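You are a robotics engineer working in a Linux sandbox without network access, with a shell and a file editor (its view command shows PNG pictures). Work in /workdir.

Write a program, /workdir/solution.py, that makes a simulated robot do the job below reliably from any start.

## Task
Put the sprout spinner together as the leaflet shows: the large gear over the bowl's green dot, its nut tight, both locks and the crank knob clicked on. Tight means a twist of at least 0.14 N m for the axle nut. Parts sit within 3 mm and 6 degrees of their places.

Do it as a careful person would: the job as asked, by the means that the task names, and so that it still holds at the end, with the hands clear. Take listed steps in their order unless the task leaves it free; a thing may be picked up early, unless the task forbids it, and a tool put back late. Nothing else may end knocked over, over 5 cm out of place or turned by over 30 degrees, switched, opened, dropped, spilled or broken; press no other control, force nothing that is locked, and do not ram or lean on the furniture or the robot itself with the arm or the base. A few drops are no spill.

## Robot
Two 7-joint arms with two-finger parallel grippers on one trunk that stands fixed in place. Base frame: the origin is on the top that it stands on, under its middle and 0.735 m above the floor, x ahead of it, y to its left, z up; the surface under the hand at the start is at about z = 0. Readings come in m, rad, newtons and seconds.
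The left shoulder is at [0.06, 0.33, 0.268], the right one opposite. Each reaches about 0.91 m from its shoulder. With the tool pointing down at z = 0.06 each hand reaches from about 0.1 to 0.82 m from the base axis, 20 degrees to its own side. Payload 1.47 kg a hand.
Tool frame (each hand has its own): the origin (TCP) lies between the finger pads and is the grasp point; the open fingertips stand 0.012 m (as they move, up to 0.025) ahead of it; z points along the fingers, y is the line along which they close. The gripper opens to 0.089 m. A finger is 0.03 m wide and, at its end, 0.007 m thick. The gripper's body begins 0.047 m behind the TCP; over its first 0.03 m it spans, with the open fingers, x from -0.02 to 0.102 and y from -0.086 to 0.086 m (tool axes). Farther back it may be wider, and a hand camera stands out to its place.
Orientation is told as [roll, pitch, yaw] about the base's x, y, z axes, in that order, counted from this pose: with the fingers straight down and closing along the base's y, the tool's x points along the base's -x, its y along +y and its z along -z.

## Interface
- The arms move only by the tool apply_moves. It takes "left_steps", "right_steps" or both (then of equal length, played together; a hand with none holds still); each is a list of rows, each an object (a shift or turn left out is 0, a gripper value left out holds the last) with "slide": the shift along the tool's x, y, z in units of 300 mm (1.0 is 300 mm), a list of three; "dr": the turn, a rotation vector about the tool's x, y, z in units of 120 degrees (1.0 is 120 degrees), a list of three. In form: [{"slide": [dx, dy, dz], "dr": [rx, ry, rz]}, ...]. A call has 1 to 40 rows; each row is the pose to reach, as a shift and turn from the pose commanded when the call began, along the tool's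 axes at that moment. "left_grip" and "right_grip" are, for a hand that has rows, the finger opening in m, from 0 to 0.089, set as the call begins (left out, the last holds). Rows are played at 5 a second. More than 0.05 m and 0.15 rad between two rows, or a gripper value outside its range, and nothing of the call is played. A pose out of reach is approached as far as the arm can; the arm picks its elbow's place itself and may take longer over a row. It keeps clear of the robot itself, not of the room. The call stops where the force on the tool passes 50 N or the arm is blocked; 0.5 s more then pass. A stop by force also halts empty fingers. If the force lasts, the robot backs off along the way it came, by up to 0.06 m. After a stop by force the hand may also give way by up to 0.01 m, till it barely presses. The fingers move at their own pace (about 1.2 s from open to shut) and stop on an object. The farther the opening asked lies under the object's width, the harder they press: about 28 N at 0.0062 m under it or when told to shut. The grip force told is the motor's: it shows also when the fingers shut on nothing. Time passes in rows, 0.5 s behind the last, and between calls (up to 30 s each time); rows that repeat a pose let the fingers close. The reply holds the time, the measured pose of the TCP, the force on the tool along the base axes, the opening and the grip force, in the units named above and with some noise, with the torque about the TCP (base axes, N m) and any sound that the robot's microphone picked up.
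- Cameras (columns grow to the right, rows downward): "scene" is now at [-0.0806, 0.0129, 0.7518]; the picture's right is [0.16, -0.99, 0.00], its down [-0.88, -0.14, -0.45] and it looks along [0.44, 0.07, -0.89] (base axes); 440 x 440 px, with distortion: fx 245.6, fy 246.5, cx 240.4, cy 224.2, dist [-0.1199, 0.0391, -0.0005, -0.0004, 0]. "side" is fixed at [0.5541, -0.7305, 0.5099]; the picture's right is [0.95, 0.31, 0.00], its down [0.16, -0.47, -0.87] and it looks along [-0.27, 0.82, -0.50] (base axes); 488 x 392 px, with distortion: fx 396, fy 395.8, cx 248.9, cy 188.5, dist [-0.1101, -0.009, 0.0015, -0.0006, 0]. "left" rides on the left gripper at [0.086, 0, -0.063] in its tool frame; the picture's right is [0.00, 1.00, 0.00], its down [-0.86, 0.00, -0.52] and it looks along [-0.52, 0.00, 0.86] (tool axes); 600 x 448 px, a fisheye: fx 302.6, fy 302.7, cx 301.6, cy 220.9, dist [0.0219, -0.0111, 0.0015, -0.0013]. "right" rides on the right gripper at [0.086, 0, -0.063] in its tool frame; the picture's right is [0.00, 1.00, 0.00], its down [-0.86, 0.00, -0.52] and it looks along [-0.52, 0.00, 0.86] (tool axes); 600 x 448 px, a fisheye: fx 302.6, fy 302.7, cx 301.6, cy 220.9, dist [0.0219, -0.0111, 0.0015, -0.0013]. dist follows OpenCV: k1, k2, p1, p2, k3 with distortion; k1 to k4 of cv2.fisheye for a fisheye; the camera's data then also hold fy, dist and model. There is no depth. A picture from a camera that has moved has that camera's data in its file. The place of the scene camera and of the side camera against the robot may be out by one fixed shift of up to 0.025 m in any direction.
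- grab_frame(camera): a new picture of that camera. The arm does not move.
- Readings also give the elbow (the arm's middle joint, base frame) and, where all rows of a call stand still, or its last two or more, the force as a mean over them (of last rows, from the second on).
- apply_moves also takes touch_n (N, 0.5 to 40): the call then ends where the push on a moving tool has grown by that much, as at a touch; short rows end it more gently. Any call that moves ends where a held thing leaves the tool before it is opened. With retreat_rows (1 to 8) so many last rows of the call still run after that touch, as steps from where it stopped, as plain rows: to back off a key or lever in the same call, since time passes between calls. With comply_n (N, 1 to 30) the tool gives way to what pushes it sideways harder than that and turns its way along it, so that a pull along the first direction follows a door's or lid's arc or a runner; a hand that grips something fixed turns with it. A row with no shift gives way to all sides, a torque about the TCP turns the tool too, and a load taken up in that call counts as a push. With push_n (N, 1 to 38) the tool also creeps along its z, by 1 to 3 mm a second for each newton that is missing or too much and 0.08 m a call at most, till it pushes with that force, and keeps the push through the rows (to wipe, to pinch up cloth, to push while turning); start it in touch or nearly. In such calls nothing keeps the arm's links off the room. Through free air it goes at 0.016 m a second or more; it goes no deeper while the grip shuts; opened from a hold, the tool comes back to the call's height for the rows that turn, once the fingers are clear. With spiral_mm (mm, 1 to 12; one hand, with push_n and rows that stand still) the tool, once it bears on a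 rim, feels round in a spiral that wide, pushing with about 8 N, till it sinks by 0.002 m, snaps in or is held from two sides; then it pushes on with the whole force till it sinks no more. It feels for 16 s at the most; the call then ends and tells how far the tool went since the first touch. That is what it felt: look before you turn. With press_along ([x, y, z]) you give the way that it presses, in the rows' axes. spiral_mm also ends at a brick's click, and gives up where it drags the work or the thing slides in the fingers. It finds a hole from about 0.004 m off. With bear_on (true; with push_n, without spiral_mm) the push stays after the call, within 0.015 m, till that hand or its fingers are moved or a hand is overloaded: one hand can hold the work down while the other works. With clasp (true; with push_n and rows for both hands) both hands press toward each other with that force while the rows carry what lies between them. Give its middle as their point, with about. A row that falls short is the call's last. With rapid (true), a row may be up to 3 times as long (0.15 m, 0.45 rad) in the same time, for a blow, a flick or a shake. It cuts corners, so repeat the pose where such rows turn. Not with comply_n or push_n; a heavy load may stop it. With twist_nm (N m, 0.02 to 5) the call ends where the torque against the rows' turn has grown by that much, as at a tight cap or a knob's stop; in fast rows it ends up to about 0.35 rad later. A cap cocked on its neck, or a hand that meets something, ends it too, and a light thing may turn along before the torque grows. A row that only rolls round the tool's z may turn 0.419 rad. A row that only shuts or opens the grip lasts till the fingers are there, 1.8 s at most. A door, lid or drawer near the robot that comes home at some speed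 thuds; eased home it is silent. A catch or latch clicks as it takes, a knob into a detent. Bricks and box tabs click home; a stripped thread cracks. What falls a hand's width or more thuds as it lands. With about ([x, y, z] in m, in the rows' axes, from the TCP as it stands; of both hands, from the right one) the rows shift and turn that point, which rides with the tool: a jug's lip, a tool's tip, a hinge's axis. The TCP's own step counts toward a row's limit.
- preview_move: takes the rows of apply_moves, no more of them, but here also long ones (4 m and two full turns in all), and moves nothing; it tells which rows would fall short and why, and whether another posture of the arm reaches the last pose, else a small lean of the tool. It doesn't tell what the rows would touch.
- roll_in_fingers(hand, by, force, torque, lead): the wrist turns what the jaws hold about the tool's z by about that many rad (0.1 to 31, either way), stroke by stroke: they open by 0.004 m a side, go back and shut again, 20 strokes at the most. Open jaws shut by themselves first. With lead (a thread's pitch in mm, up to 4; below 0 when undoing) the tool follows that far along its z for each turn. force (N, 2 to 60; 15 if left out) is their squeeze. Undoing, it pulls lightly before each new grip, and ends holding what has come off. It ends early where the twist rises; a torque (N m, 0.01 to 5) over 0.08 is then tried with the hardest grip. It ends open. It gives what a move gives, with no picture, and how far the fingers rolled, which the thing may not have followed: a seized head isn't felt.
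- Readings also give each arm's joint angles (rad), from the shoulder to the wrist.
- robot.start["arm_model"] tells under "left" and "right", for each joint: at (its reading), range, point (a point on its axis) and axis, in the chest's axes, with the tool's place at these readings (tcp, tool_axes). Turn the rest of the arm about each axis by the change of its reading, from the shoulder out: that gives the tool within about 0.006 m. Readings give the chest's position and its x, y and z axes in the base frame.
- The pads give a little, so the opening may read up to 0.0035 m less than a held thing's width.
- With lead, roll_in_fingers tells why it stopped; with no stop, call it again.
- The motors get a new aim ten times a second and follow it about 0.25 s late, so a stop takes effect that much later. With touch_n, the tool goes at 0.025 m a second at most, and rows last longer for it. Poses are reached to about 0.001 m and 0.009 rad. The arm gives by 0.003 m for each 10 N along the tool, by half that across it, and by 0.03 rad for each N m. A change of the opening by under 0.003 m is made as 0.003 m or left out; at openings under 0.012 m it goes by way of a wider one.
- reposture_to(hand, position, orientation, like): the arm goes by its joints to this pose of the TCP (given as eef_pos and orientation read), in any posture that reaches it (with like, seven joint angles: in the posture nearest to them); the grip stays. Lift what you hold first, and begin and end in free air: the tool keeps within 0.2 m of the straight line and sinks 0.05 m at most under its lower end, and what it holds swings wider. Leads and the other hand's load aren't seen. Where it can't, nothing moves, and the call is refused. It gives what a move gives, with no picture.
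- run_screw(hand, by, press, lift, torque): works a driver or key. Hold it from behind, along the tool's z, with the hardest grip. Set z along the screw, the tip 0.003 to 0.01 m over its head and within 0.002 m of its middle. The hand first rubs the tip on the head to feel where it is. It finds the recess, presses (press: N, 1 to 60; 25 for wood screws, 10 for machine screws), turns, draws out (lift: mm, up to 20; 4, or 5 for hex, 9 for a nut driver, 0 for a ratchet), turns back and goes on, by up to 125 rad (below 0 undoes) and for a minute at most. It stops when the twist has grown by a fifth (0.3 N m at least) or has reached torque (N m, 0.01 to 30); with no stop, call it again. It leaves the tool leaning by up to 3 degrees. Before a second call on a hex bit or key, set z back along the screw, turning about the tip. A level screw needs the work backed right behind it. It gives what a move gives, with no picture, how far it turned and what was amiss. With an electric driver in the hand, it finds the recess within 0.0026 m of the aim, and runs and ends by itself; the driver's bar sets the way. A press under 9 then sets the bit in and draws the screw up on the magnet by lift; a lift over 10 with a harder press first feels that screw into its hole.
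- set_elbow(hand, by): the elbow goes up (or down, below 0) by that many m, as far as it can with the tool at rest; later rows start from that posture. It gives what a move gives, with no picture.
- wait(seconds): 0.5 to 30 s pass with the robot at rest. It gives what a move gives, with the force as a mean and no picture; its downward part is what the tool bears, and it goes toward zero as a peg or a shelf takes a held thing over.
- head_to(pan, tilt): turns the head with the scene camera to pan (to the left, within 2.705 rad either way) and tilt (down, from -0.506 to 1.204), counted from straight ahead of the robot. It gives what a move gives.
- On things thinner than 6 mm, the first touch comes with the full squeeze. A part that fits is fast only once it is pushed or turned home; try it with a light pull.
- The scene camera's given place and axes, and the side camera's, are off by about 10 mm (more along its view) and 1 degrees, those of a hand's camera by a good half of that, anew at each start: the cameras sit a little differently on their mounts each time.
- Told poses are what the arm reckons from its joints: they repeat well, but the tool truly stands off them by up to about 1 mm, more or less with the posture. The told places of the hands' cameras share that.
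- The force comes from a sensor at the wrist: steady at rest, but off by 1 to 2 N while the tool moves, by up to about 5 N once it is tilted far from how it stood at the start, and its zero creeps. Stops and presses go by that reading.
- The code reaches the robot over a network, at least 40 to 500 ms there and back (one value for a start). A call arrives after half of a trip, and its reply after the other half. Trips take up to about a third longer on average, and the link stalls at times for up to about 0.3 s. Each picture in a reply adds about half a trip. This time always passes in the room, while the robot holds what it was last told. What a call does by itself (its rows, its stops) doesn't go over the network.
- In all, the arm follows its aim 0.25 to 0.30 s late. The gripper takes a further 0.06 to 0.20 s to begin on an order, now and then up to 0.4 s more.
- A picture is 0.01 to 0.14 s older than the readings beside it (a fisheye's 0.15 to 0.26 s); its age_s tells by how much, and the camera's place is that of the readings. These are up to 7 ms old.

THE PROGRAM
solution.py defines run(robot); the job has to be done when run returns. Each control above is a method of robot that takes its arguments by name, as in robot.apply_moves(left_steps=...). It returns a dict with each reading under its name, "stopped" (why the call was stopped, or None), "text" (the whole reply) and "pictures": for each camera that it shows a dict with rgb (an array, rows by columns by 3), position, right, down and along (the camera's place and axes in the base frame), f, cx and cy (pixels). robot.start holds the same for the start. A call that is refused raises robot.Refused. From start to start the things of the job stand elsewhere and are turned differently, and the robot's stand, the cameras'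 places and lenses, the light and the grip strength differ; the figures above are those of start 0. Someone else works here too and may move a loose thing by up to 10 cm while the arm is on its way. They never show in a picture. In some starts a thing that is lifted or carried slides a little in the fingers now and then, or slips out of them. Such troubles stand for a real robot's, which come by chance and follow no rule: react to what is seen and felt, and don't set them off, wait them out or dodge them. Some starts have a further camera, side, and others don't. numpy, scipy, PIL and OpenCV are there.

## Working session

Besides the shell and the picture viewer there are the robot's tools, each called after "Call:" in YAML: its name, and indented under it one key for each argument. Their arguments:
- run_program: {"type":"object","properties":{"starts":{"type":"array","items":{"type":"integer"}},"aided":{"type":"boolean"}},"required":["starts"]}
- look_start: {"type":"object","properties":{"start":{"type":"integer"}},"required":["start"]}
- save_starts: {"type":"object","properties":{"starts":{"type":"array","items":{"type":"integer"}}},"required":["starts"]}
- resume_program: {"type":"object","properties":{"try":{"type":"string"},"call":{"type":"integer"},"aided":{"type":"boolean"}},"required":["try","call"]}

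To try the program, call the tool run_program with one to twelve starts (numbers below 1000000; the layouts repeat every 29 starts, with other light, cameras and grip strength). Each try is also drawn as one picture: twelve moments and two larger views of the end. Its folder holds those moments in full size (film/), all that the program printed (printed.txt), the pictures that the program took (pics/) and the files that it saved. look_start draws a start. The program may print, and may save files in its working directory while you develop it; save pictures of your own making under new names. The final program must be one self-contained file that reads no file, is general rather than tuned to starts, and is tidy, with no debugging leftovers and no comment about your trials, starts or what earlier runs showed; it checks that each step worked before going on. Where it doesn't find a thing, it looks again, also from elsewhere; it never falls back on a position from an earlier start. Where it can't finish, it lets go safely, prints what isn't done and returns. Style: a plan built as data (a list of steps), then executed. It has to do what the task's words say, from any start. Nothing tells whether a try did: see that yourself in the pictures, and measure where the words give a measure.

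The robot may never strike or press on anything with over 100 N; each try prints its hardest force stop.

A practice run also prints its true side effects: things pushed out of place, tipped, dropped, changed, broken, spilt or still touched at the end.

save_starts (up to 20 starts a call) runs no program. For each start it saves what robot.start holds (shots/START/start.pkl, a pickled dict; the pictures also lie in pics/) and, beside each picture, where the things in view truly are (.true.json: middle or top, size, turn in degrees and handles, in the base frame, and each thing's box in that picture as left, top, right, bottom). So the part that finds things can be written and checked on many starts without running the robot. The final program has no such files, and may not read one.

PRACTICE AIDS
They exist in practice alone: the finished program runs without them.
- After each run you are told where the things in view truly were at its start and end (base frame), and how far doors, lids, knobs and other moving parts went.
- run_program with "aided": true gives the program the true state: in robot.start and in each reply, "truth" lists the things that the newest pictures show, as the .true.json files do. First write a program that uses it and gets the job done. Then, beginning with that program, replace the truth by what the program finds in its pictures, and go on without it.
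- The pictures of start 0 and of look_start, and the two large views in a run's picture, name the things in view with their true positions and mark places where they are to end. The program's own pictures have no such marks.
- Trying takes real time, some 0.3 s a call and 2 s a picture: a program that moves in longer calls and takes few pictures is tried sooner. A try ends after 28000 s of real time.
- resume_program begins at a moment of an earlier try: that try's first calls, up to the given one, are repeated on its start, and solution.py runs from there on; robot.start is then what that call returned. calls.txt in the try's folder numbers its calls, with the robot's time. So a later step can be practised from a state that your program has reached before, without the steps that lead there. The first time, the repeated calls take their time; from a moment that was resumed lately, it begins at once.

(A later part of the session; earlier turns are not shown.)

```bash
cd /workdir; cat dev/src/70_motion.py
```

```text
# ---------------------------------------------------------------- moving the arms

ROW_STEP, ROW_SWING = 0.04, 0.11
GOOD_CLEARANCE, LEAST_CLEARANCE = 0.025, 0.01


def apart(a, b):
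    """The least distance between two sets of balls."""
    between = length(a[..., :, None, :3] - b[..., None, :, :3]) - a[..., :, None, 3] - b[..., None, :, 3]
    return between.min((-1, -2))


def tightness(clearance, least, good):
    """A cost from 0 at a good clearance to 1 at the least that will do, and infinite below that."""
    return np.where(clearance < least, np.inf, ramp(clearance, good, least))


def screened(options, *tests):
    """The sum of the costs that the tests give, each test seeing only the options that are still possible."""
    cost = np.zeros(len(options))
    for test in tests:
        possible = np.isfinite(cost)
        if possible.any():
            cost[possible] += test(options[possible])
    return cost


def joint_path(stops):
    return np.concatenate([np.linspace(a, b, math.ceil(abs(b - a).max() / 0.04), endpoint=False)
                           for a, b in zip(stops, stops[1:])] + [stops[-1:]])


class Link:
    """The robot's controls, its latest readings, and how many parts it has heard click on and not pop off again."""

    def __init__(self, robot):
        self.robot, self.reading, self.clicks = robot, robot.start, 0

    def call(self, control, **arguments):
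        try:
            reply = getattr(self.robot, control)(**arguments)
        except self.robot.Refused as refusal:
            raise Blocked(f'{control} was refused: {refusal}') from refusal
        if control != 'grab_frame':
            self.reading = reply
        sounds = ' '.join(re.findall(r'heard:(.*)', reply['text']))
        self.clicks = max(self.clicks + bool(re.search('snap|click', sounds)) - ('pop' in sounds), 0)
        return reply


class Arm:
    """One arm with its gripper and camera.

    `load` is the thing it holds, `hold` that thing's pose in the tool, and `grip` the tool pose on it that was planned.
    """

    def __init__(self, name, link):
        start = link.reading
        self.name, self.link = name, link
        self.chain = Chain(start['arm_model'][name], start['chest position'], start['chest axes'])
        self.base = self.chain.shoulder * [1, 1, 0]
        self.camera = Camera()
        self.lens = inverse(self.tool) @ told_frame(start['pictures'][name])
        self.load = self.hold = self.grip = None
        self.force_at_rest = 0.0

    def read(self, what):
        return np.array(self.link.reading[f'{self.name}_{what}'])

    @property
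    def q(self):
        return self.read('joint angles')

    @property
    def gap(self):
        return float(np.clip(self.read('finger_gap'), 0, WIDEST))

    @property
    def tool(self):
        turned = Rotation.from_euler('xyz', self.read('orientation')).as_matrix()
        return pose(turned @ FINGERS_DOWN, self.read('eef_pos') + self.camera.offset)

    def hand(self):
        """Balls that fill the hand and what it holds, in the tool frame."""
        held = [moved_balls(self.hold, self.load.kind.skin[::3])] if self.load else []
        return np.concatenate([hand_balls(self.gap)] + held)

    def bulk(self, q):
        """A few balls that fill the whole arm and what it holds."""
        held = [[*carry(self.hold, self.load.kind.middle), self.load.kind.extent]] if self.load else []
        return np.concatenate([*self.chain.balls(q), moved_balls(self.chain.forward(q), np.array([*HAND_BULK, *held]))], -2)

    def command(self, control, **arguments):
        reply = self.link.call(control, **arguments)
        if self.load:
            thing, thing.pose = self.load, self.tool @ self.hold
            if self.gap < thing.kind.band.width * MM - 5 * MM:
                self.load, thing.pose, thing.fallen = None, shift(-thing.bottom * Z) @ thing.pose, True
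                raise Trouble(f'the {thing.kind.name} slipped out of the fingers')
        return reply

    def play(self, poses, grip=None, **options):
        """Takes the tool through the poses, a row for each."""
        if grip is not None:
            options[f'{self.name}_grip'] = float(grip)
        ways = [untwist(inverse(self.tool) @ T).round(6) for T in poses]
        rows = [{'slide': (way[:3] / 0.3).tolist(), 'dr': (way[3:] / (120 * DEG)).tolist()} for way in ways]
        return self.command('apply_moves', **{f'{self.name}_steps': rows}, **options)

    def go(self, target, step=ROW_STEP, swing=ROW_SWING, rest=1, **options):
        """Moves the tool in a straight line. The elbow drifts meanwhile, so this is for short ways."""
        return self.play(line(self.tool, target, step, swing) + [target] * rest, **options)

    def settle(self, target):
        """Takes up what the tool is still off a pose, and notes the force reading in free air."""
        for _ in range(2):
            if self.miss(target) > 0.6 * MM:
                self.go(target)
        self.force_at_rest = self.read('contact_force')[2]

    def feel_to(self, target, step, force):
        """Moves straight to a pose in rows of a given length, and tells whether a touch ended the move."""
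        poses = line(self.tool, target, step, 0.02) + [target]
        return any(self.play(poses[i:i + 40], touch_n=force)['stopped'] for i in range(0, len(poses), 40))

    def press(self, force, poses=None, lean=np.zeros(3), **options):
        """Pushes downward with a force, on the spot or while going through some poses."""
        return self.play(poses or [self.tool] * 6, push_n=float(np.clip(force + self.force_at_rest, 1, 38)),
                         press_along=(unit(lean - Z) @ self.tool[:3, :3]).tolist(), **options)

    def swing_to(self, q, target):
        """Moves the joints evenly to a posture, in legs along which the tool stays near the straight line."""
        tcp = place_of(self.chain.forward(np.linspace(self.q, q, 9)))
        if length(tcp - np.linspace(tcp[0], tcp[-1], 9)).max() > 0.12 or min(tcp[[0, -1], 2]) - tcp[:, 2].min() > 0.03:
            halfway = (self.q + q) / 2
            self.swing_to(halfway, self.chain.forward(halfway))
            return self.swing_to(q, target)
        reply = self.command('reposture_to', hand=self.name, position=(place_of(target) - self.camera.offset).tolist(),
                             orientation=euler_angles(target[:3, :3] @ FINGERS_DOWN), like=q.tolist())
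        if reply['stopped'] or self.miss(target) > 8 * MM:
            raise Blocked(f'the {self.name} arm was stopped on its way: {reply["stopped"]}')

    def follow(self, stops, target=None):
        for q in stops[1:-1]:
            if min(abs(q - self.q).max(), abs(q - stops[-1]).max()) > 0.03:
                self.swing_to(q, self.chain.forward(q))
        self.swing_to(stops[-1], self.chain.forward(stops[-1]) if target is None else target)

    def miss(self, target):
        """How far the tool stands off a pose, a turn counting by what it does 0.05 m away."""
        way = untwist(inverse(self.tool) @ target)
        return length(way[:3]) + 0.05 * length(way[3:])

    def set_fingers(self, gap):
        return self.play([self.tool], grip=gap)

    def facing(self, target, distance, azimuth, pitch):
        """The tool poses that put the target in the middle of the hand camera's picture."""
        R = turn(Z, azimuth) @ turn(Y, pitch) @ FINGERS_DOWN
        return pose(R, target - R @ carry(self.lens, distance * Z)).reshape(-1, 4, 4)

    def raised(self, q, height):
        tool = self.chain.forward(q)
        above = q if tool[2, 3] >= height else self.chain.posture(shift(Z * (height - tool[2, 3])) @ tool)
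        return above if above is not None and abs(above - q).max() < 1.5 else None

    def resting(self, azimuth, radius, height, like):
        """A posture with the fingers down and the last joint as in `like`."""
        q = self.chain.posture(pose(turn(Z, math.pi) @ FINGERS_DOWN, self.base + radius * X + height * Z))
        return np.r_[q[0] + azimuth * self.chain.axis[0, 2], q[1:6], like[6]]

    def routes(self, goal):
        """Lists of postures that lead to the goal, the plainest first."""
        start, middle = self.q, (self.q + goal) / 2
        ends = [angle_about(Z, X, place_of(self.chain.forward(q)) - self.base) for q in (start, goal)]
        detours = [[]] + [[self.resting(np.mean(ends), *via, middle)] for via in ((0.42, 0.3), (0.32, 0.36))]
        detours += [[self.resting(azimuth, *via, q) for azimuth, q in zip(ends, (start, goal))]
                    for via in ((0.42, 0.3), (0.55, 0.33), (0.3, 0.3))]
        for detour in detours:
            for leave, arrive in ((0, 0), (0.18, 0), (0, 0.18), (0.18, 0.18), (0.25, 0.25), (0.33, 0.33)):
                stops = [start, self.raised(start, leave), *detour, self.raised(goal, arrive), goal]
                if all(q is not None for q in stops):
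                    yield stops


class Workspace:
    """Both arms and all that they must keep clear of."""

    def __init__(self, robot):
        self.link = Link(robot)
        self.arms = [Arm(name, self.link) for name in ('left', 'right')]
        self.fixtures = [Thing(POLE, pose())] + [Thing(FLANGE, shift(arm.base)) for arm in self.arms]
        self.columns = np.concatenate([arm.chain.column for arm in self.arms])
        self.boards, self.parts, self.room = [], [], None
        self.mounted, self.overview, self.setbacks, self.empty_places = [], [], [], []
        self.start_balls, self.dice = self.robot_balls(), np.random.default_rng(0)

    @property
    def loose(self):
        return [thing for thing in self.parts if thing not in self.mounted]

    @property
    def clicks_wanted(self):
        return sum(thing.kind in CLICKING for thing in self.mounted)

    def mounted_part(self, kind):
        return next(thing for thing in self.mounted if thing.kind is kind)

    def on_spinner(self, thing):
        return bool(self.mounted) and thing.middle[2] > 0.03 and length((thing.middle - self.mounted[0].middle)[:2]) < 0.115

    def other(self, arm):
        return self.arms[arm is self.arms[0]]

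    def robot_balls(self):
        return np.concatenate([self.columns, POLE_BALLS] + [group for arm in self.arms for group in (
            [[*arm.base, 0.06]], *arm.chain.balls(arm.q), moved_balls(arm.tool, hand_balls(arm.gap)))])

    def clearance(self, balls, ignore=(), far=FAR):
        """How far sets of balls stay from the table and all that stands on it, up to `far`."""
        points, radii = balls[..., :3].reshape(-1, 3), balls[..., 3].ravel()
        distance, reach = np.minimum(points[:, 2], self.room.distance(points)), radii.max() + far
        low, high = points.min(0) - reach, points.max(0) + reach
        for thing in self.fixtures + self.boards + self.parts:
            lowest, highest = thing.box
            if thing not in ignore and (lowest < high).all() and (highest > low).all():
                near = np.flatnonzero(points[:, 2] - radii < highest[2] + far)
                near = near[length(points[near] - np.clip(points[near], lowest, highest)) < radii[near] + far]
                distance[near] = np.minimum(distance[near], thing.kind.distance(carry(inverse(thing.pose), points[near])))
        return np.minimum((distance - radii).reshape(balls.shape[:-1]).min(-1), far)

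    def arm_clearance(self, arm, q, gap):
        """How far an arm stays from the room, from both columns and from itself."""
        inner, outer = arm.chain.balls(q)
        hand = moved_balls(arm.chain.forward(q), hand_balls(gap)[::2])
        other = self.other(arm).chain
        shoulder = np.r_[other.column, [[*other.shoulder, 0.08]]]
        return np.min([self.clearance(outer, [arm.load]), apart(outer, shoulder), apart(hand, shoulder),
                       apart(hand, arm.chain.column), apart(hand, inner)], 0)

    def posture_clearance(self, arm, q):
        hand = moved_balls(arm.chain.forward(q), arm.hand())
        return np.minimum(self.clearance(hand, [arm.load]), self.arm_clearance(arm, q, arm.gap))

    def route_clearance(self, arm, stops, avoid=None):
        """The least clearance along a route, leaving aside the stretches that just lead out of a tight end."""
        path = joint_path(stops)
        clearance = self.posture_clearance(arm, path)
        if avoid is not None:
            clearance = np.minimum(clearance, apart(arm.bulk(path), avoid))
        tcp = place_of(arm.chain.forward(path))
        eased = np.min([clearance[end] - 2 * MM + 0.15 * length(tcp - tcp[end]) for end in (0, -1)], 0)
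        return clearance[clearance < eased].min(initial=FAR)

    def free_routes(self, arm, goal, avoid=None):
        """The plain routes with good clearance, then those with just enough, and then roundabout ones."""
        tight = []
        for stops in arm.routes(goal):
            clearance = self.route_clearance(arm, stops, avoid)
            if clearance > GOOD_CLEARANCE:
                yield stops
            elif clearance > LEAST_CLEARANCE:
                tight.append((-clearance, len(tight), stops))
        yield from (stops for _, _, stops in sorted(tight))
        detours = [[arm.q, *vias, goal] for vias in itertools.product(*(self.ways_out(arm, q, avoid) for q in (arm.q, goal)))]
        for stops in sorted(detours, key=lambda stops: abs(np.diff(stops, axis=0)).max(1).sum())[:80]:
            if self.route_clearance(arm, stops, avoid) > LEAST_CLEARANCE:
                yield stops

    def ways_out(self, arm, end, avoid):
        """Some roomy postures, picked at random, to which there is a free way from a given one."""
        spread = np.linspace(0.15, 1.2, 300)[:, None] * [1, 1, 0, 1, 1, 1, 0.5]
        q = end + spread * self.dice.normal(size=spread.shape)
        q = q[np.isfinite(arm.chain.strain(q))]
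        q = q[self.posture_clearance(arm, q) > 0.045]
        return [via for via in q[::1 + len(q) // 40] if self.route_clearance(arm, [end, via], avoid) > LEAST_CLEARANCE]

    def make_way(self, idle, swept):
        """Parks the idle arm where the working one, sweeping through these balls, will not come."""
        if apart(idle.bulk(idle.q), swept) > 0.04:
            return True
        working, side = self.other(idle), np.sign(idle.base[1])
        spots = np.array([idle.resting(side * azimuth * DEG, radius, height, idle.q) for azimuth in range(-30, 110, 15)
                          for radius, height in ((0.3, 0.36), (0.42, 0.36), (0.3, 0.55))])
        room = apart(idle.bulk(spots), swept)
        merit = np.minimum(room, 0.2) - 0.04 * abs(spots - idle.q).max(1)
        good = np.flatnonzero((room > 0.025) & (self.posture_clearance(idle, spots) > GOOD_CLEARANCE))
        for q in spots[good[np.argsort(-merit[good])][:4]]:
            for stops in self.free_routes(idle, q, working.bulk(working.q)):
                idle.follow(stops)
                return True
        return False

    def travel(self, arm, target, then=()):
        """Takes an arm to a tool pose, with room to go on to the poses `then`. A pose that it fails at is remembered."""
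        self.setbacks.append((arm, target))
        goal, *onward = arm.chain.postures(np.array([target, *then]))
        if not np.isfinite([goal, *onward]).all():
            raise Blocked(f'the {arm.name} arm does not reach there')
        for stops in itertools.islice(self.free_routes(arm, goal), 4):
            swept = arm.bulk(np.array([*joint_path(stops)[::3], goal, *onward])).reshape(-1, 4)
            if self.make_way(self.other(arm), swept):
                arm.follow(stops, target)
                self.setbacks.pop()
                return
        raise Blocked(f'the {arm.name} arm has no free way')

    def misgivings(self, arm, tools):
        """A cost for tool poses that resemble those at which the arm has failed."""
        cost = np.zeros(len(tools))
        for _, failed in filter(lambda setback: setback[0] is arm, self.setbacks):
            cost += 3 * np.exp(-(length(place_of(tools - failed)) / 0.1) ** 2 - ((tools - failed)[:, :3, :3] ** 2).sum((1, 2)))
        return cost

    def effort(self, arm, tools):
        """A cost for bringing the arm to each of these tool poses; infinite where it cannot be there."""
        def posture_cost(q):
            return 0.25 * abs(q - arm.q).max(1) + 2 * tightness(self.posture_clearance(arm, q), LEAST_CLEARANCE, 0.04)

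        return screened(arm.chain.postures(tools), arm.chain.strain, posture_cost)

    def reach_best(self, options, then=lambda tool: []):
        """Takes an arm to the cheapest that it can get to of some tool poses, given as (arm, poses, costs)."""
        choices = [(arm, tools, costs + self.effort(arm, tools)) for arm, tools, costs in options]
        for _ in range(4):
            ranked = [(arm, tools, costs + self.misgivings(arm, tools)) for arm, tools, costs in choices]
            arm, tools, costs = min(ranked, key=lambda choice: choice[2].min())
            if np.isfinite(costs.min()):
                with contextlib.suppress(Blocked):
                    self.travel(arm, tools[costs.argmin()], then(tools[costs.argmin()]))
                    return arm
        raise Blocked('no arm gets to where it is needed')

    def snap(self, arm):
        picture = self.link.call('grab_frame', camera=arm.name)['pictures'][arm.name]
        return View(picture, arm.camera, self.robot_balls())
```

```bash
cd /workdir; cat dev/src/75_grips.py dev/src/80_looking.py
```

```text
# ---------------------------------------------------------------- planning grips

BACK_OFF, LIFT = 0.065, 0.05
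RELAY_COST = 4.0
TOPPLING = 115 * DEG


def shut(kind):
    return kind.band.width * MM


def ajar(kind):
    return min(shut(kind) + 12 * MM, WIDEST)


def leaning_grips(kind, lean):
    """The best grips with the tool at one lean to the part's axis, for several heights of the fingertips above what
    the part stands or lies on. Each is a tool pose in the part's frame and a cost for how poorly it holds."""
    contact = np.linspace([*kind.band.at, kind.band.z[0]], [*kind.band.at, kind.band.z[1]], 41) * MM
    tip, R = fingertip(shut(kind)), turn(Y, lean) @ FINGERS_DOWN
    aside, depth = np.array(list(itertools.product(np.arange(-14, 14.1), np.arange(0, 12, 0.5)))).T * MM
    tools = pose(R, contact[20] - apply(R, aside[:, None] * X + (tip - depth)[:, None] * Z))
    x, _, z = np.moveaxis(carry(inverse(tools), contact), -1, 0)
    inset = np.min([PAD_HALF_WIDTH - abs(x), tip - z, z - tip + PAD_LENGTH], 0)
    held = ramp(inset, 0, 5 * MM).mean(1) * length(contact[-1] - contact[0])
    cost = np.where(held > 1.2 * MM, 7 * MM / (held + 1e-9), np.inf) + 25 * abs(aside)
    way_in = np.concatenate([finger_balls(ajar(kind)) - [0, 0, back, 0] for back in np.linspace(0, BACK_OFF, 9)])
    for balls, least, good in ((finger_balls(shut(kind)), -1, -0.9), (way_in, 1, 2.5), (np.array(BODY) * MM, 8, 15)):
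        cost += tightness((kind.distance(carry(tools, balls[:, :3])) - balls[:, 3]).min(1), least * MM, good * MM)
    corners = carry(tools, np.array([[side * PAD_HALF_WIDTH, 0, tip] for side in (-1, 1)]))
    standing = (corners[..., 2] if math.cos(lean) > 0 else kind.height - corners[..., 2]).min(1)
    lying = kind.radius - (corners[..., 0] * np.sign(R[0, 2])).max(1)
    choices = [np.where((standing > a * MM) & (lying > b * MM), cost, np.inf)
               for a in (-np.inf, 1.6, 2.6, 4.5) for b in (-np.inf, 1.6, 3)]
    return [(tools[i], cost[i]) for i in sorted({choice.argmin() for choice in choices if np.isfinite(choice.min())})]


@functools.cache
def grips(kind):
    leans = np.arange(-180, 180, 15) if kind.small else np.arange(-52.5, 53, 7.5)
    tools, costs = map(np.array, zip(*(grip for lean in leans for grip in leaning_grips(kind, lean * DEG))))
    if kind.eared:
        return np.concatenate([tools, about(np.r_[kind.band.at, 0] * MM, spin(Z, math.pi)) @ tools]), np.tile(costs, 2)
    return tools, costs


def alike(kind, T):
    """The poses of a part that are as good as this one for taking hold of it."""
    if kind is LARGE_GEAR:
        return T @ spin(Z, circle(kind.teeth))
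    return T[None] if kind.eared else squared(T) @ spin(Z, circle(24))


def hand_cost(space, thing, tools):
    """A cost for how little room a hand has to shut on a thing at these tool poses, and to come and go."""
    fingers = np.concatenate([finger_balls(shut(thing.kind)), finger_balls(ajar(thing.kind))])
    way_in = np.concatenate([finger_balls(ajar(thing.kind))[::2] - [0, 0, back, 0] for back in (0.012, 0.03, BACK_OFF)])
    body = np.concatenate([np.array(BODY) * MM - [0, 0, back, 0] for back in (0, BACK_OFF)])

    def over_table(poses):
        balls = np.concatenate([finger_balls(ajar(thing.kind)), body[:len(BODY)]])
        return np.where((poses[:, 2, :3] @ balls[:, :3].T + poses[:, 2, 3:] > balls[:, 3]).all(1), 0, np.inf)

    def room_for(balls, least, good):
        return lambda poses: tightness(space.clearance(moved_balls(poses, balls), [thing], good), least, good)

    return screened(tools, over_table, room_for(body, 8 * MM, 22 * MM), room_for(fingers, MM, 3 * MM),
                    room_for(way_in, 2 * MM, 6 * MM))


def arm_cost(space, arm, gap, tools, detours):
    """A cost for how hard it is for an arm to be at these tool poses, and to go from there to each of their detours."""
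    def cramp(q):
        return 2 * tightness(space.arm_clearance(arm, q, gap), LEAST_CLEARANCE, 0.04)

    q = arm.chain.postures(tools)
    cost = screened(q, arm.chain.strain, cramp)
    for detour in detours:
        possible = np.isfinite(cost)
        if possible.any():
            there = arm.chain.postures(detour(tools[possible]))
            jump = np.where(abs(there - q[possible]).max(1) < 1.2, 0, np.inf)
            cost[possible] += jump + 0.3 * screened(there, arm.chain.strain, cramp)
    return cost + space.misgivings(arm, backed(tools))


def backed(tools):
    return tools @ shift(-BACK_OFF * Z)


@dataclass
class Site:
    """A pose in which a part is to be taken or put down.

    `lift` is how far straight above it the part is carried, `sweep` how far it is turned to and fro there, and
    `upright` whether the tool has to be along the part's axis.
    """
    pose: np.ndarray
    lift: float = LIFT
    sweep: float = 0.0
    upright: bool = False

    def costs(self, space, thing, arms, tools):
        """For each of the arms, a cost for holding the thing here at each of these tool poses."""
        turns = [about(place_of(self.pose), spin(Z, side * self.sweep)) for side in (-1, 1) if self.sweep]

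        def along_axis(poses):
            off = length(carry(inverse(poses), place_of(self.pose) + np.outer([0, 0.04], Z))[..., :2]).max(1)
            return np.where(off < 3 * MM, 0, np.inf) if self.upright else 0.6 * np.arccos(np.clip(-poses[:, 2, 2], -1, 1))

        hand = screened(tools, along_axis, *[lambda poses, motion=motion: hand_cost(space, thing, motion @ poses) / (1 + len(turns))
                                            for motion in [pose(), *turns]])
        detours = [backed] + [motion.__matmul__ for motion in [shift(self.lift * Z), *turns]]
        costs, possible = np.tile(hand, (len(arms), 1)), np.isfinite(hand)
        for arm, cost in zip(arms, costs):
            cost[possible] += arm_cost(space, arm, ajar(thing.kind), tools[possible], detours) if possible.any() else 0
        return costs

    def table(self, space, thing):
        """For each arm and each of the part's grips, the least cost here and the tool pose that has it."""
        tools = alike(thing.kind, self.pose)[:, None] @ grips(thing.kind)[0]
        costs = self.costs(space, thing, space.arms, tools.reshape(-1, 4, 4)).reshape(2, *tools.shape[:2])
        return costs.min(1), tools[costs.argmin(1), np.arange(tools.shape[1])]


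def free_spots(space, thing):
    """Level places with room for a thing and the hand round it: one near the thing, and one that both arms reach well."""
    places = GROUND[(abs(GROUND[..., 0] - 0.32) < 0.14) & (abs(GROUND[..., 1]) < 0.6)]
    places = places[abs(board_distance(space.boards, places)) > thing.kind.extent + 0.012]
    room = np.min([space.room.distance(places + 0.02 * Z)] + [
        length((places - other.middle)[:, :2]) - other.kind.extent
        for other in space.parts + space.fixtures[1:] if other is not thing], 0) - thing.kind.extent
    reach = np.array([abs(length(places - arm.base) - 0.38) for arm in space.arms])
    spots = []
    for remoteness in (reach.min(0) + 0.5 * length(places - thing.middle), reach.max(0)):
        cost = 0.25 * tightness(room, 0.015, 0.08) + remoteness
        if np.isfinite(cost.min(initial=np.inf)):
            spots.append(places[cost.argmin()])
    return [spot + ground_at(space.boards, spot) * Z for spot in spots]


def resting_sites(space, thing):
    """Ways to put a thing down for a new grip. One that is upside down can be tipped so that it settles on its side."""
    kind = thing.kind
    attitudes = [turn(Z, yaw) for yaw in circle(8 if kind.eared else 1) if kind is not KNOB]
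    tilts = [tilt * DEG for tilt in kind.lying[:1]] + [TOPPLING] * (kind in (LOCK, NUT, KNOB) and tilt_of(thing.pose) > TOPPLING)
    attitudes += [attitude(tilt, azimuth) for tilt in tilts for azimuth in circle(8)]
    return [Site(resting_pose(kind, R, spot * [1, 1, 0], spot[2])) for spot in free_spots(space, thing) for R in attitudes]


def present_site(space, thing):
    """The site where a thing is now, with a lift that takes it clear of the spinner if it is on or in that."""
    return Site(thing.pose, max(0.135 - thing.bottom, 0.03) if space.on_spinner(thing) else LIFT)


def next_move(space, thing, seat):
    """The first move of the cheapest way to the seat: the arm, its tool pose on the thing, and the site to take it to."""
    hold_cost = grips(thing.kind)[1]
    (here, tools), there = present_site(space, thing).table(space, thing), seat.table(space, thing)[0]
    sites, onward = [seat], [there]
    if (here + hold_cost + there).min() > RELAY_COST + (hold_cost + there).min() + 2:
        rests = resting_sites(space, thing)
        tables = np.array([site.table(space, thing)[0] for site in rests]).reshape(-1, *there.shape)
        to_go = (tables + hold_cost + there).min((1, 2)) + RELAY_COST
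        between = (tables[:, None] + hold_cost + tables).min((2, 3)) + RELAY_COST
        for _ in range(2):
            to_go = np.minimum(to_go, (between + to_go).min(1, initial=np.inf))
        sites, onward = sites + rests, onward + list(tables + to_go[:, None, None])
    total = here + hold_cost + np.array(onward)
    if not np.isfinite(total.min()):
        raise Trouble(f'no grip on the {thing.kind.name} leads to its seat')
    site, arm, grip = np.unravel_index(total.argmin(), total.shape)
    return space.arms[arm], tools[arm, grip], sites[site]
# ---------------------------------------------------------------- looking

TABLE_LOW, TABLE_HIGH = np.array([-0.06, -1.05]), np.array([0.66, 1.05])
SURE, PLAUSIBLE = 0.42, 0.27
STRAIGHT_DOWN = 0.54
SEARCH_RADIUS = 0.13


def from_above(directions):
    return 2 * ramp(directions[:, 2], 0.99, 0.8) + 3 * ramp(directions[:, 2], 0.8, 0.5)


def from_aside(views, point, elevation=52 * DEG):
    """A cost for directions of view that prefers a slant and a new side."""
    def cost(directions):
        nearest = np.max([directions @ unit(view.eye - point) for view in views], 0)
        return 3 * abs(np.arcsin(directions[:, 2]) - elevation) + 6 * ramp(nearest, math.cos(40 * DEG), math.cos(15 * DEG))
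    return cost


def from_near(direction):
    return lambda directions: 8 * (1 - directions @ unit(direction))


def look_at(space, point, distance, preference, thing=None):
    """A picture of a point from whichever free hand gets one most easily, with a `preference` for where from."""
    options = []
    for arm, farther in itertools.product([arm for arm in space.arms if not arm.load], (0, 0.05, 0.11)):
        tools = arm.facing(point, distance + farther, circle(18)[:, None], STRAIGHT_DOWN + 0.27 * np.arange(-3, 3))
        directions = unit(place_of(tools @ arm.lens) - point)
        sight = point + directions[:, None] * np.linspace(0.03, distance, 12)[:, None]
        sight = np.concatenate([sight, np.zeros(sight.shape[:-1] + (1,))], -1)
        free = np.minimum(space.clearance(sight, [thing]), apart(sight, space.columns))
        options.append((arm, tools, preference(directions) + 15 * farther + 3 * ramp(free, 0.012, 0)))
    return space.snap(space.reach_best(options))


def view_of(space, thing, view):
    """The view less all that may hide the thing: parts mounted after it, and others that are nearer to the camera."""
    below = space.mounted * space.on_spinner(thing) + [thing]
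    below = below[:below.index(thing) + 1]
    hiders = [other for other in space.parts if other not in below and (
        other in space.mounted and thing in space.mounted or length(other.middle - view.eye) < length(thing.middle - view.eye))]
    bowl = next((other for other in below if other.kind is BOWL), None)
    return view.without(hiders, bowl if bowl is not thing and thing.middle[2] < BOWL.height + 0.01 else None)


def look_twice(space, thing):
    """A picture of a thing from above and one from aside."""
    distance = 0.15 + 0.6 * thing.kind.radius
    views = [look_at(space, thing.middle, distance, from_above, thing)]
    return views + [look_at(space, thing.middle, distance, from_aside(views, thing.middle), thing)]


def photograph_table(space, ahead=0.33):
    """Overlapping pictures of the whole table, taken from the hands along a line some way ahead of the robot."""
    span, views = GROUND[space.room.table][:, 1], []
    for aside in (0.42, 0.2, 0, -0.2, -0.42):
        point = np.array([ahead, (span.min() + span.max()) / 2 + aside, 0])
        azimuths = (np.arange(-40, 41, 20) + np.array([[0], [180]])).reshape(-1, 1) * DEG
        options = [(arm, arm.facing(point, 0.44, azimuths, np.array([0.4, STRAIGHT_DOWN])), 0) for arm in space.arms]
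        with contextlib.suppress(Blocked):
            views.append(space.snap(space.reach_best(options)))
            views[-1].learn_cast(WORK_STRIP)
    if len(views) < 3:
        raise Trouble('the hands get too few pictures of the table')
    return views


def nearest_views(views, point):
    return sorted(views, key=lambda view: length(view.eye - point) + 1 - view.sees(point + 0.03 * heading(circle(8))).mean())


def promise(space, place):
    """From 0 to 1: less for a place inside something else, or one where a close look has found nothing."""
    looks = sum(length((place - empty)[:2]) < 0.03 for empty in space.empty_places)
    return ramp(space.room.distance(place[None])[0], -0.012, 0.025) * 0.2 ** looks


def take_stock(space, kinds, known):
    """Rough poses of loose parts in the pictures of the whole table, leaving out those that do not show."""
    things = []
    for kind in kinds:
        views = [view.without(known + things) for view in space.overview]
        candidates = sorted([(likeness * (promise(space, place) if kind.small else 1), place) for likeness, place in
                             sightings(kind, views, TABLE_LOW, TABLE_HIGH)[:12]], key=lambda candidate: -candidate[0])
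        fits = [(likeness, recognise(kind, place, nearest_views(views, place)[:1], space.boards))
                for likeness, place in candidates[:4] if likeness > 0.3 * candidates[0][0]]
        fits = [pair for pair in fits if kind.small or kind.colour != 'white' or pair[1].quality > 0.24]
        if fits:
            things.append(Thing(kind, max(fits, key=lambda pair: pair[0] * pair[1].quality ** 0.7)[1].pose))
    return things


def chart_table(space):
    """Lists the boards and the loose parts anew from the pictures of the whole table, and charts what else stands there."""
    wanted = list(PARTS)
    for thing in space.mounted:
        wanted.remove(thing.kind)
    space.boards = find_boards(space.overview, TABLE_LOW, TABLE_HIGH)
    space.parts = space.mounted + take_stock(space, [kind for kind in wanted if not kind.small], space.mounted)
    space.room = Room(space.overview, space.parts + space.boards, 0.01)
    space.parts += take_stock(space, [kind for kind in wanted if kind.small], space.parts)


def first_look(space):
    """Charts the room from the pictures at the start, and then the table from the hands."""
    cameras = {arm.name: arm.camera for arm in space.arms}
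    views = [View(picture, cameras.get(name) or Camera(), space.start_balls)
             for name, picture in space.link.robot.start['pictures'].items()]
    for view in views:
        view.learn_cast(WORK_STRIP)
    space.room = Room(views, [], 0.04)
    for arm in space.arms:
        arm.set_fingers(WIDEST)
    space.overview = photograph_table(space)
    chart_table(space)


def calibrate(space, arm, bowl):
    """Learns how a hand's camera sits on its mount, from pictures of the bowl taken while the hand turns above it."""
    out = (bowl.middle - arm.base) * [1, 1, 0]
    place = arm.base + unit(out) * np.clip(length(out), 0.3, 0.6) + 0.215 * Z
    azimuths = angle_about(Z, X, -out) + np.array([-2.3, -0.77, 0.77, 2.3]) * np.sign(arm.q[6] or 1)
    stops = [pose(turn(Z, azimuth + np.array([0, -0.2, 0.2])) @ FINGERS_DOWN, place) for azimuth in azimuths]
    views = []
    for tools in stops + [arm.facing(place_of(bowl.pose) + BOWL.height * Z, 0.17, circle(12), STRAIGHT_DOWN)]:
        with contextlib.suppress(Blocked):
            views.append(space.snap(space.reach_best([(arm, tools, 0)])))
    far = [view for view in space.overview if view.camera is arm.camera]
    for group, reaches in ((views, (16, 12, 8, 6, 5)), (views + far, (3, 2, 2, 1.5))):
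        bowl.pose = fit(BOWL, bowl.pose, group, slack(8, 0, 0, 5), reaches, camera=arm.camera).pose
        for view in views + far:
            view.mask_robot()
    if len(views) < 3 or min(fit(BOWL, bowl.pose, [view], slack(0.5), (2, 2)).quality for view in views) < PLAUSIBLE:
        arm.camera.mount = pose()
        raise Lost(f'the {arm.name} camera does not show the bowl where it was')
    return place_of(fit(BOWL, bowl.pose, views, slack(8, 0, 0, 5), FINE).pose)


def calibrate_cameras(space):
    """Calibrates both hands, and shifts their told places so that they agree on where the bowl is."""
    places = np.array([calibrate(space, arm, next_part(space, BOWL)) for arm in space.arms])
    if length(places[0] - places[1]) > 6 * MM:
        raise Lost('the hands do not agree on where the bowl is')
    for arm, place in zip(space.arms, places):
        arm.camera.offset = places.mean(0) - place
    chart_table(space)


def next_part(space, kind, near=np.zeros(3)):
    things = [thing for thing in space.loose if thing.kind is kind]
    if not things:
        raise Lost(f'the {kind.name} is not in sight')
    return min(things, key=lambda thing: length(thing.middle - near))


def fits_nearby(space, thing, views):
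    """Fits of a loose part: where it was last seen, anywhere near on the table, and then in or on the spinner."""
    kind, middle = thing.kind, thing.middle
    if thing.bottom > 3 * BOARD_TOP or space.on_spinner(thing):
        yield refine(kind, thing.pose, [view_of(space, thing, view) for view in views], slack(3, 4, 8, 10))
    others = [other for other in space.parts if other is not thing]
    table = [view.without([other for other in others if other.kind is kind
                           or length(other.middle - view.eye) < length(middle - view.eye)]) for view in views]
    level = min(middle[2], BOARD_TOP + kind.extent) + 3 * MM if kind.height < 0.05 else None
    places = [place for _, place in sightings(kind, table, middle - SEARCH_RADIUS, middle + SEARCH_RADIUS, level)[:3]]
    places.sort(key=lambda place: length(place - middle))
    if not places or length((places[0] - middle)[:2]) > 5 * MM:
        places.insert(0, middle)
    for place in places:
        yield recognise(kind, place, table, space.boards)
    if len(views) > 1 and space.mounted and length((middle - space.mounted[0].middle)[:2]) < 0.1 + SEARCH_RADIUS:
        hiders = [other for other in others if other.kind is kind or other not in space.mounted]
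        yield recognise_aloft(kind, space.mounted[0].middle, [view.without(hiders) for view in views])


def best_nearby(space, thing, views):
    """The first sure fit of a loose part or, failing one, the best."""
    best = Fit(thing.pose)
    for found in fits_nearby(space, thing, views):
        best = max(best, found, key=lambda other: other.quality)
        if best.quality > SURE:
            break
    return best


def check_neighbours(space, thing, views):
    """Brings the poses of the loose parts round a thing up to date."""
    for other in space.loose:
        if other is not thing and length(other.middle - thing.middle) < 0.2:
            showing = [view for view in views if view_of(space, other, view).sees(other.middle)[0]]
            if showing and max(coverage(other.kind, other.pose, view) for view in showing) < 0.3:
                found = best_nearby(space, other, showing)
                if found.quality > SURE:
                    other.pose = found.pose


def locate(space, thing):
    """Sets a loose part's pose from close pictures, looking from farther off while it does not show."""
    kind, distance = thing.kind, 0.15 + 0.6 * thing.kind.radius
    for wider in (0.14 * thing.fallen, 0.1, 0):
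        views = []
        for _ in range(2):
            preference = from_aside(views, thing.middle) if views else from_above
            views.append(look_at(space, thing.middle, distance + wider, preference, thing))
            found = best_nearby(space, thing, views)
            if found.quality > PLAUSIBLE:
                thing.pose, wider = found.pose, 0
        thing.fallen = False
        if found.quality > PLAUSIBLE and all(
                fit(kind, thing.pose, [view_of(space, thing, view)], slack(0.5, 0.5), (2, 2)).quality > 0.18 for view in views):
            check_neighbours(space, thing, views)
            return find_open_end(space, thing, views) if kind is LOCK else None
    space.empty_places.append(thing.middle)
    raise Lost(f'the {kind.name} is not where it was seen')


def find_open_end(space, thing, views):
    """Turns a lock's pose end for end if its bore shows at the top, looking along it if neither end shows."""
    for _ in range(3):
        evidence = hole_evidence(thing.kind, thing.pose, [view_of(space, thing, view) for view in views])
        if abs(evidence) > 0.4:
            thing.pose = thing.pose @ about(thing.kind.middle, spin(X, math.pi * (evidence < 0)))
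            return
        axis, fresh = axis_of(thing.pose), from_aside(views, thing.middle, 40 * DEG)
        views.append(look_at(space, thing.middle, 0.15, lambda d: fresh(d) + 8 * (1 - abs(d @ axis)), thing))
    raise Trouble(f'the ends of the {thing.kind.name} cannot be told apart')


def dot_evidence(space, bowl, T, view):
    """Up to 1 where a view shows the green dot where this pose of the bowl has it, down to -1 where it shows none."""
    spot, outward = carry(T, GREEN_DOT), unit(-T[:3, 1] - 0.18 * Z)
    view = view.without([thing for thing in space.parts if thing is not bowl and dot(thing.middle - spot, outward) > 0])
    patch = carry(T, GREEN_DOT + np.array(list(itertools.product(range(-6, 7, 2), [0], range(-6, 7, 2)))) * MM)
    green = (sample(view.colour('green'), view.project(patch)) > 0.5).mean()
    return view.sees(patch).all() * ramp(unit(view.eye - spot) @ outward, 0.1, 0.4) * (2 * ramp(green, 0.02, 0.2) - 1)


def find_green_dot(space):
    """Finds the bowl, with its pose turned so that the green dot is where GREEN_DOT says."""
    bowl = next_part(space, BOWL)
    locate(space, bowl)
    near, far = sorted([bowl.pose, bowl.pose @ spin(Z, math.pi)], key=lambda T: carry(T, GREEN_DOT)[0])
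    evidence = 0
    for T, sign in ((near, 1), (far, -1)):
        view = look_at(space, carry(T, GREEN_DOT), 0.18, from_near(Z - T[:3, 1]), bowl)
        if fit(BOWL, T, [view], slack(1, 0, 0, 1), FINE).quality < 0.2:
            raise Lost('the bowl is not where it was seen')
        evidence += sign * dot_evidence(space, bowl, T, view)
        if evidence > 0.6:
            break
    if abs(evidence) < 0.6:
        raise Trouble('the green dot does not show on either side of the bowl')
    bowl.pose, space.mounted = near if evidence > 0 else far, [bowl]
```

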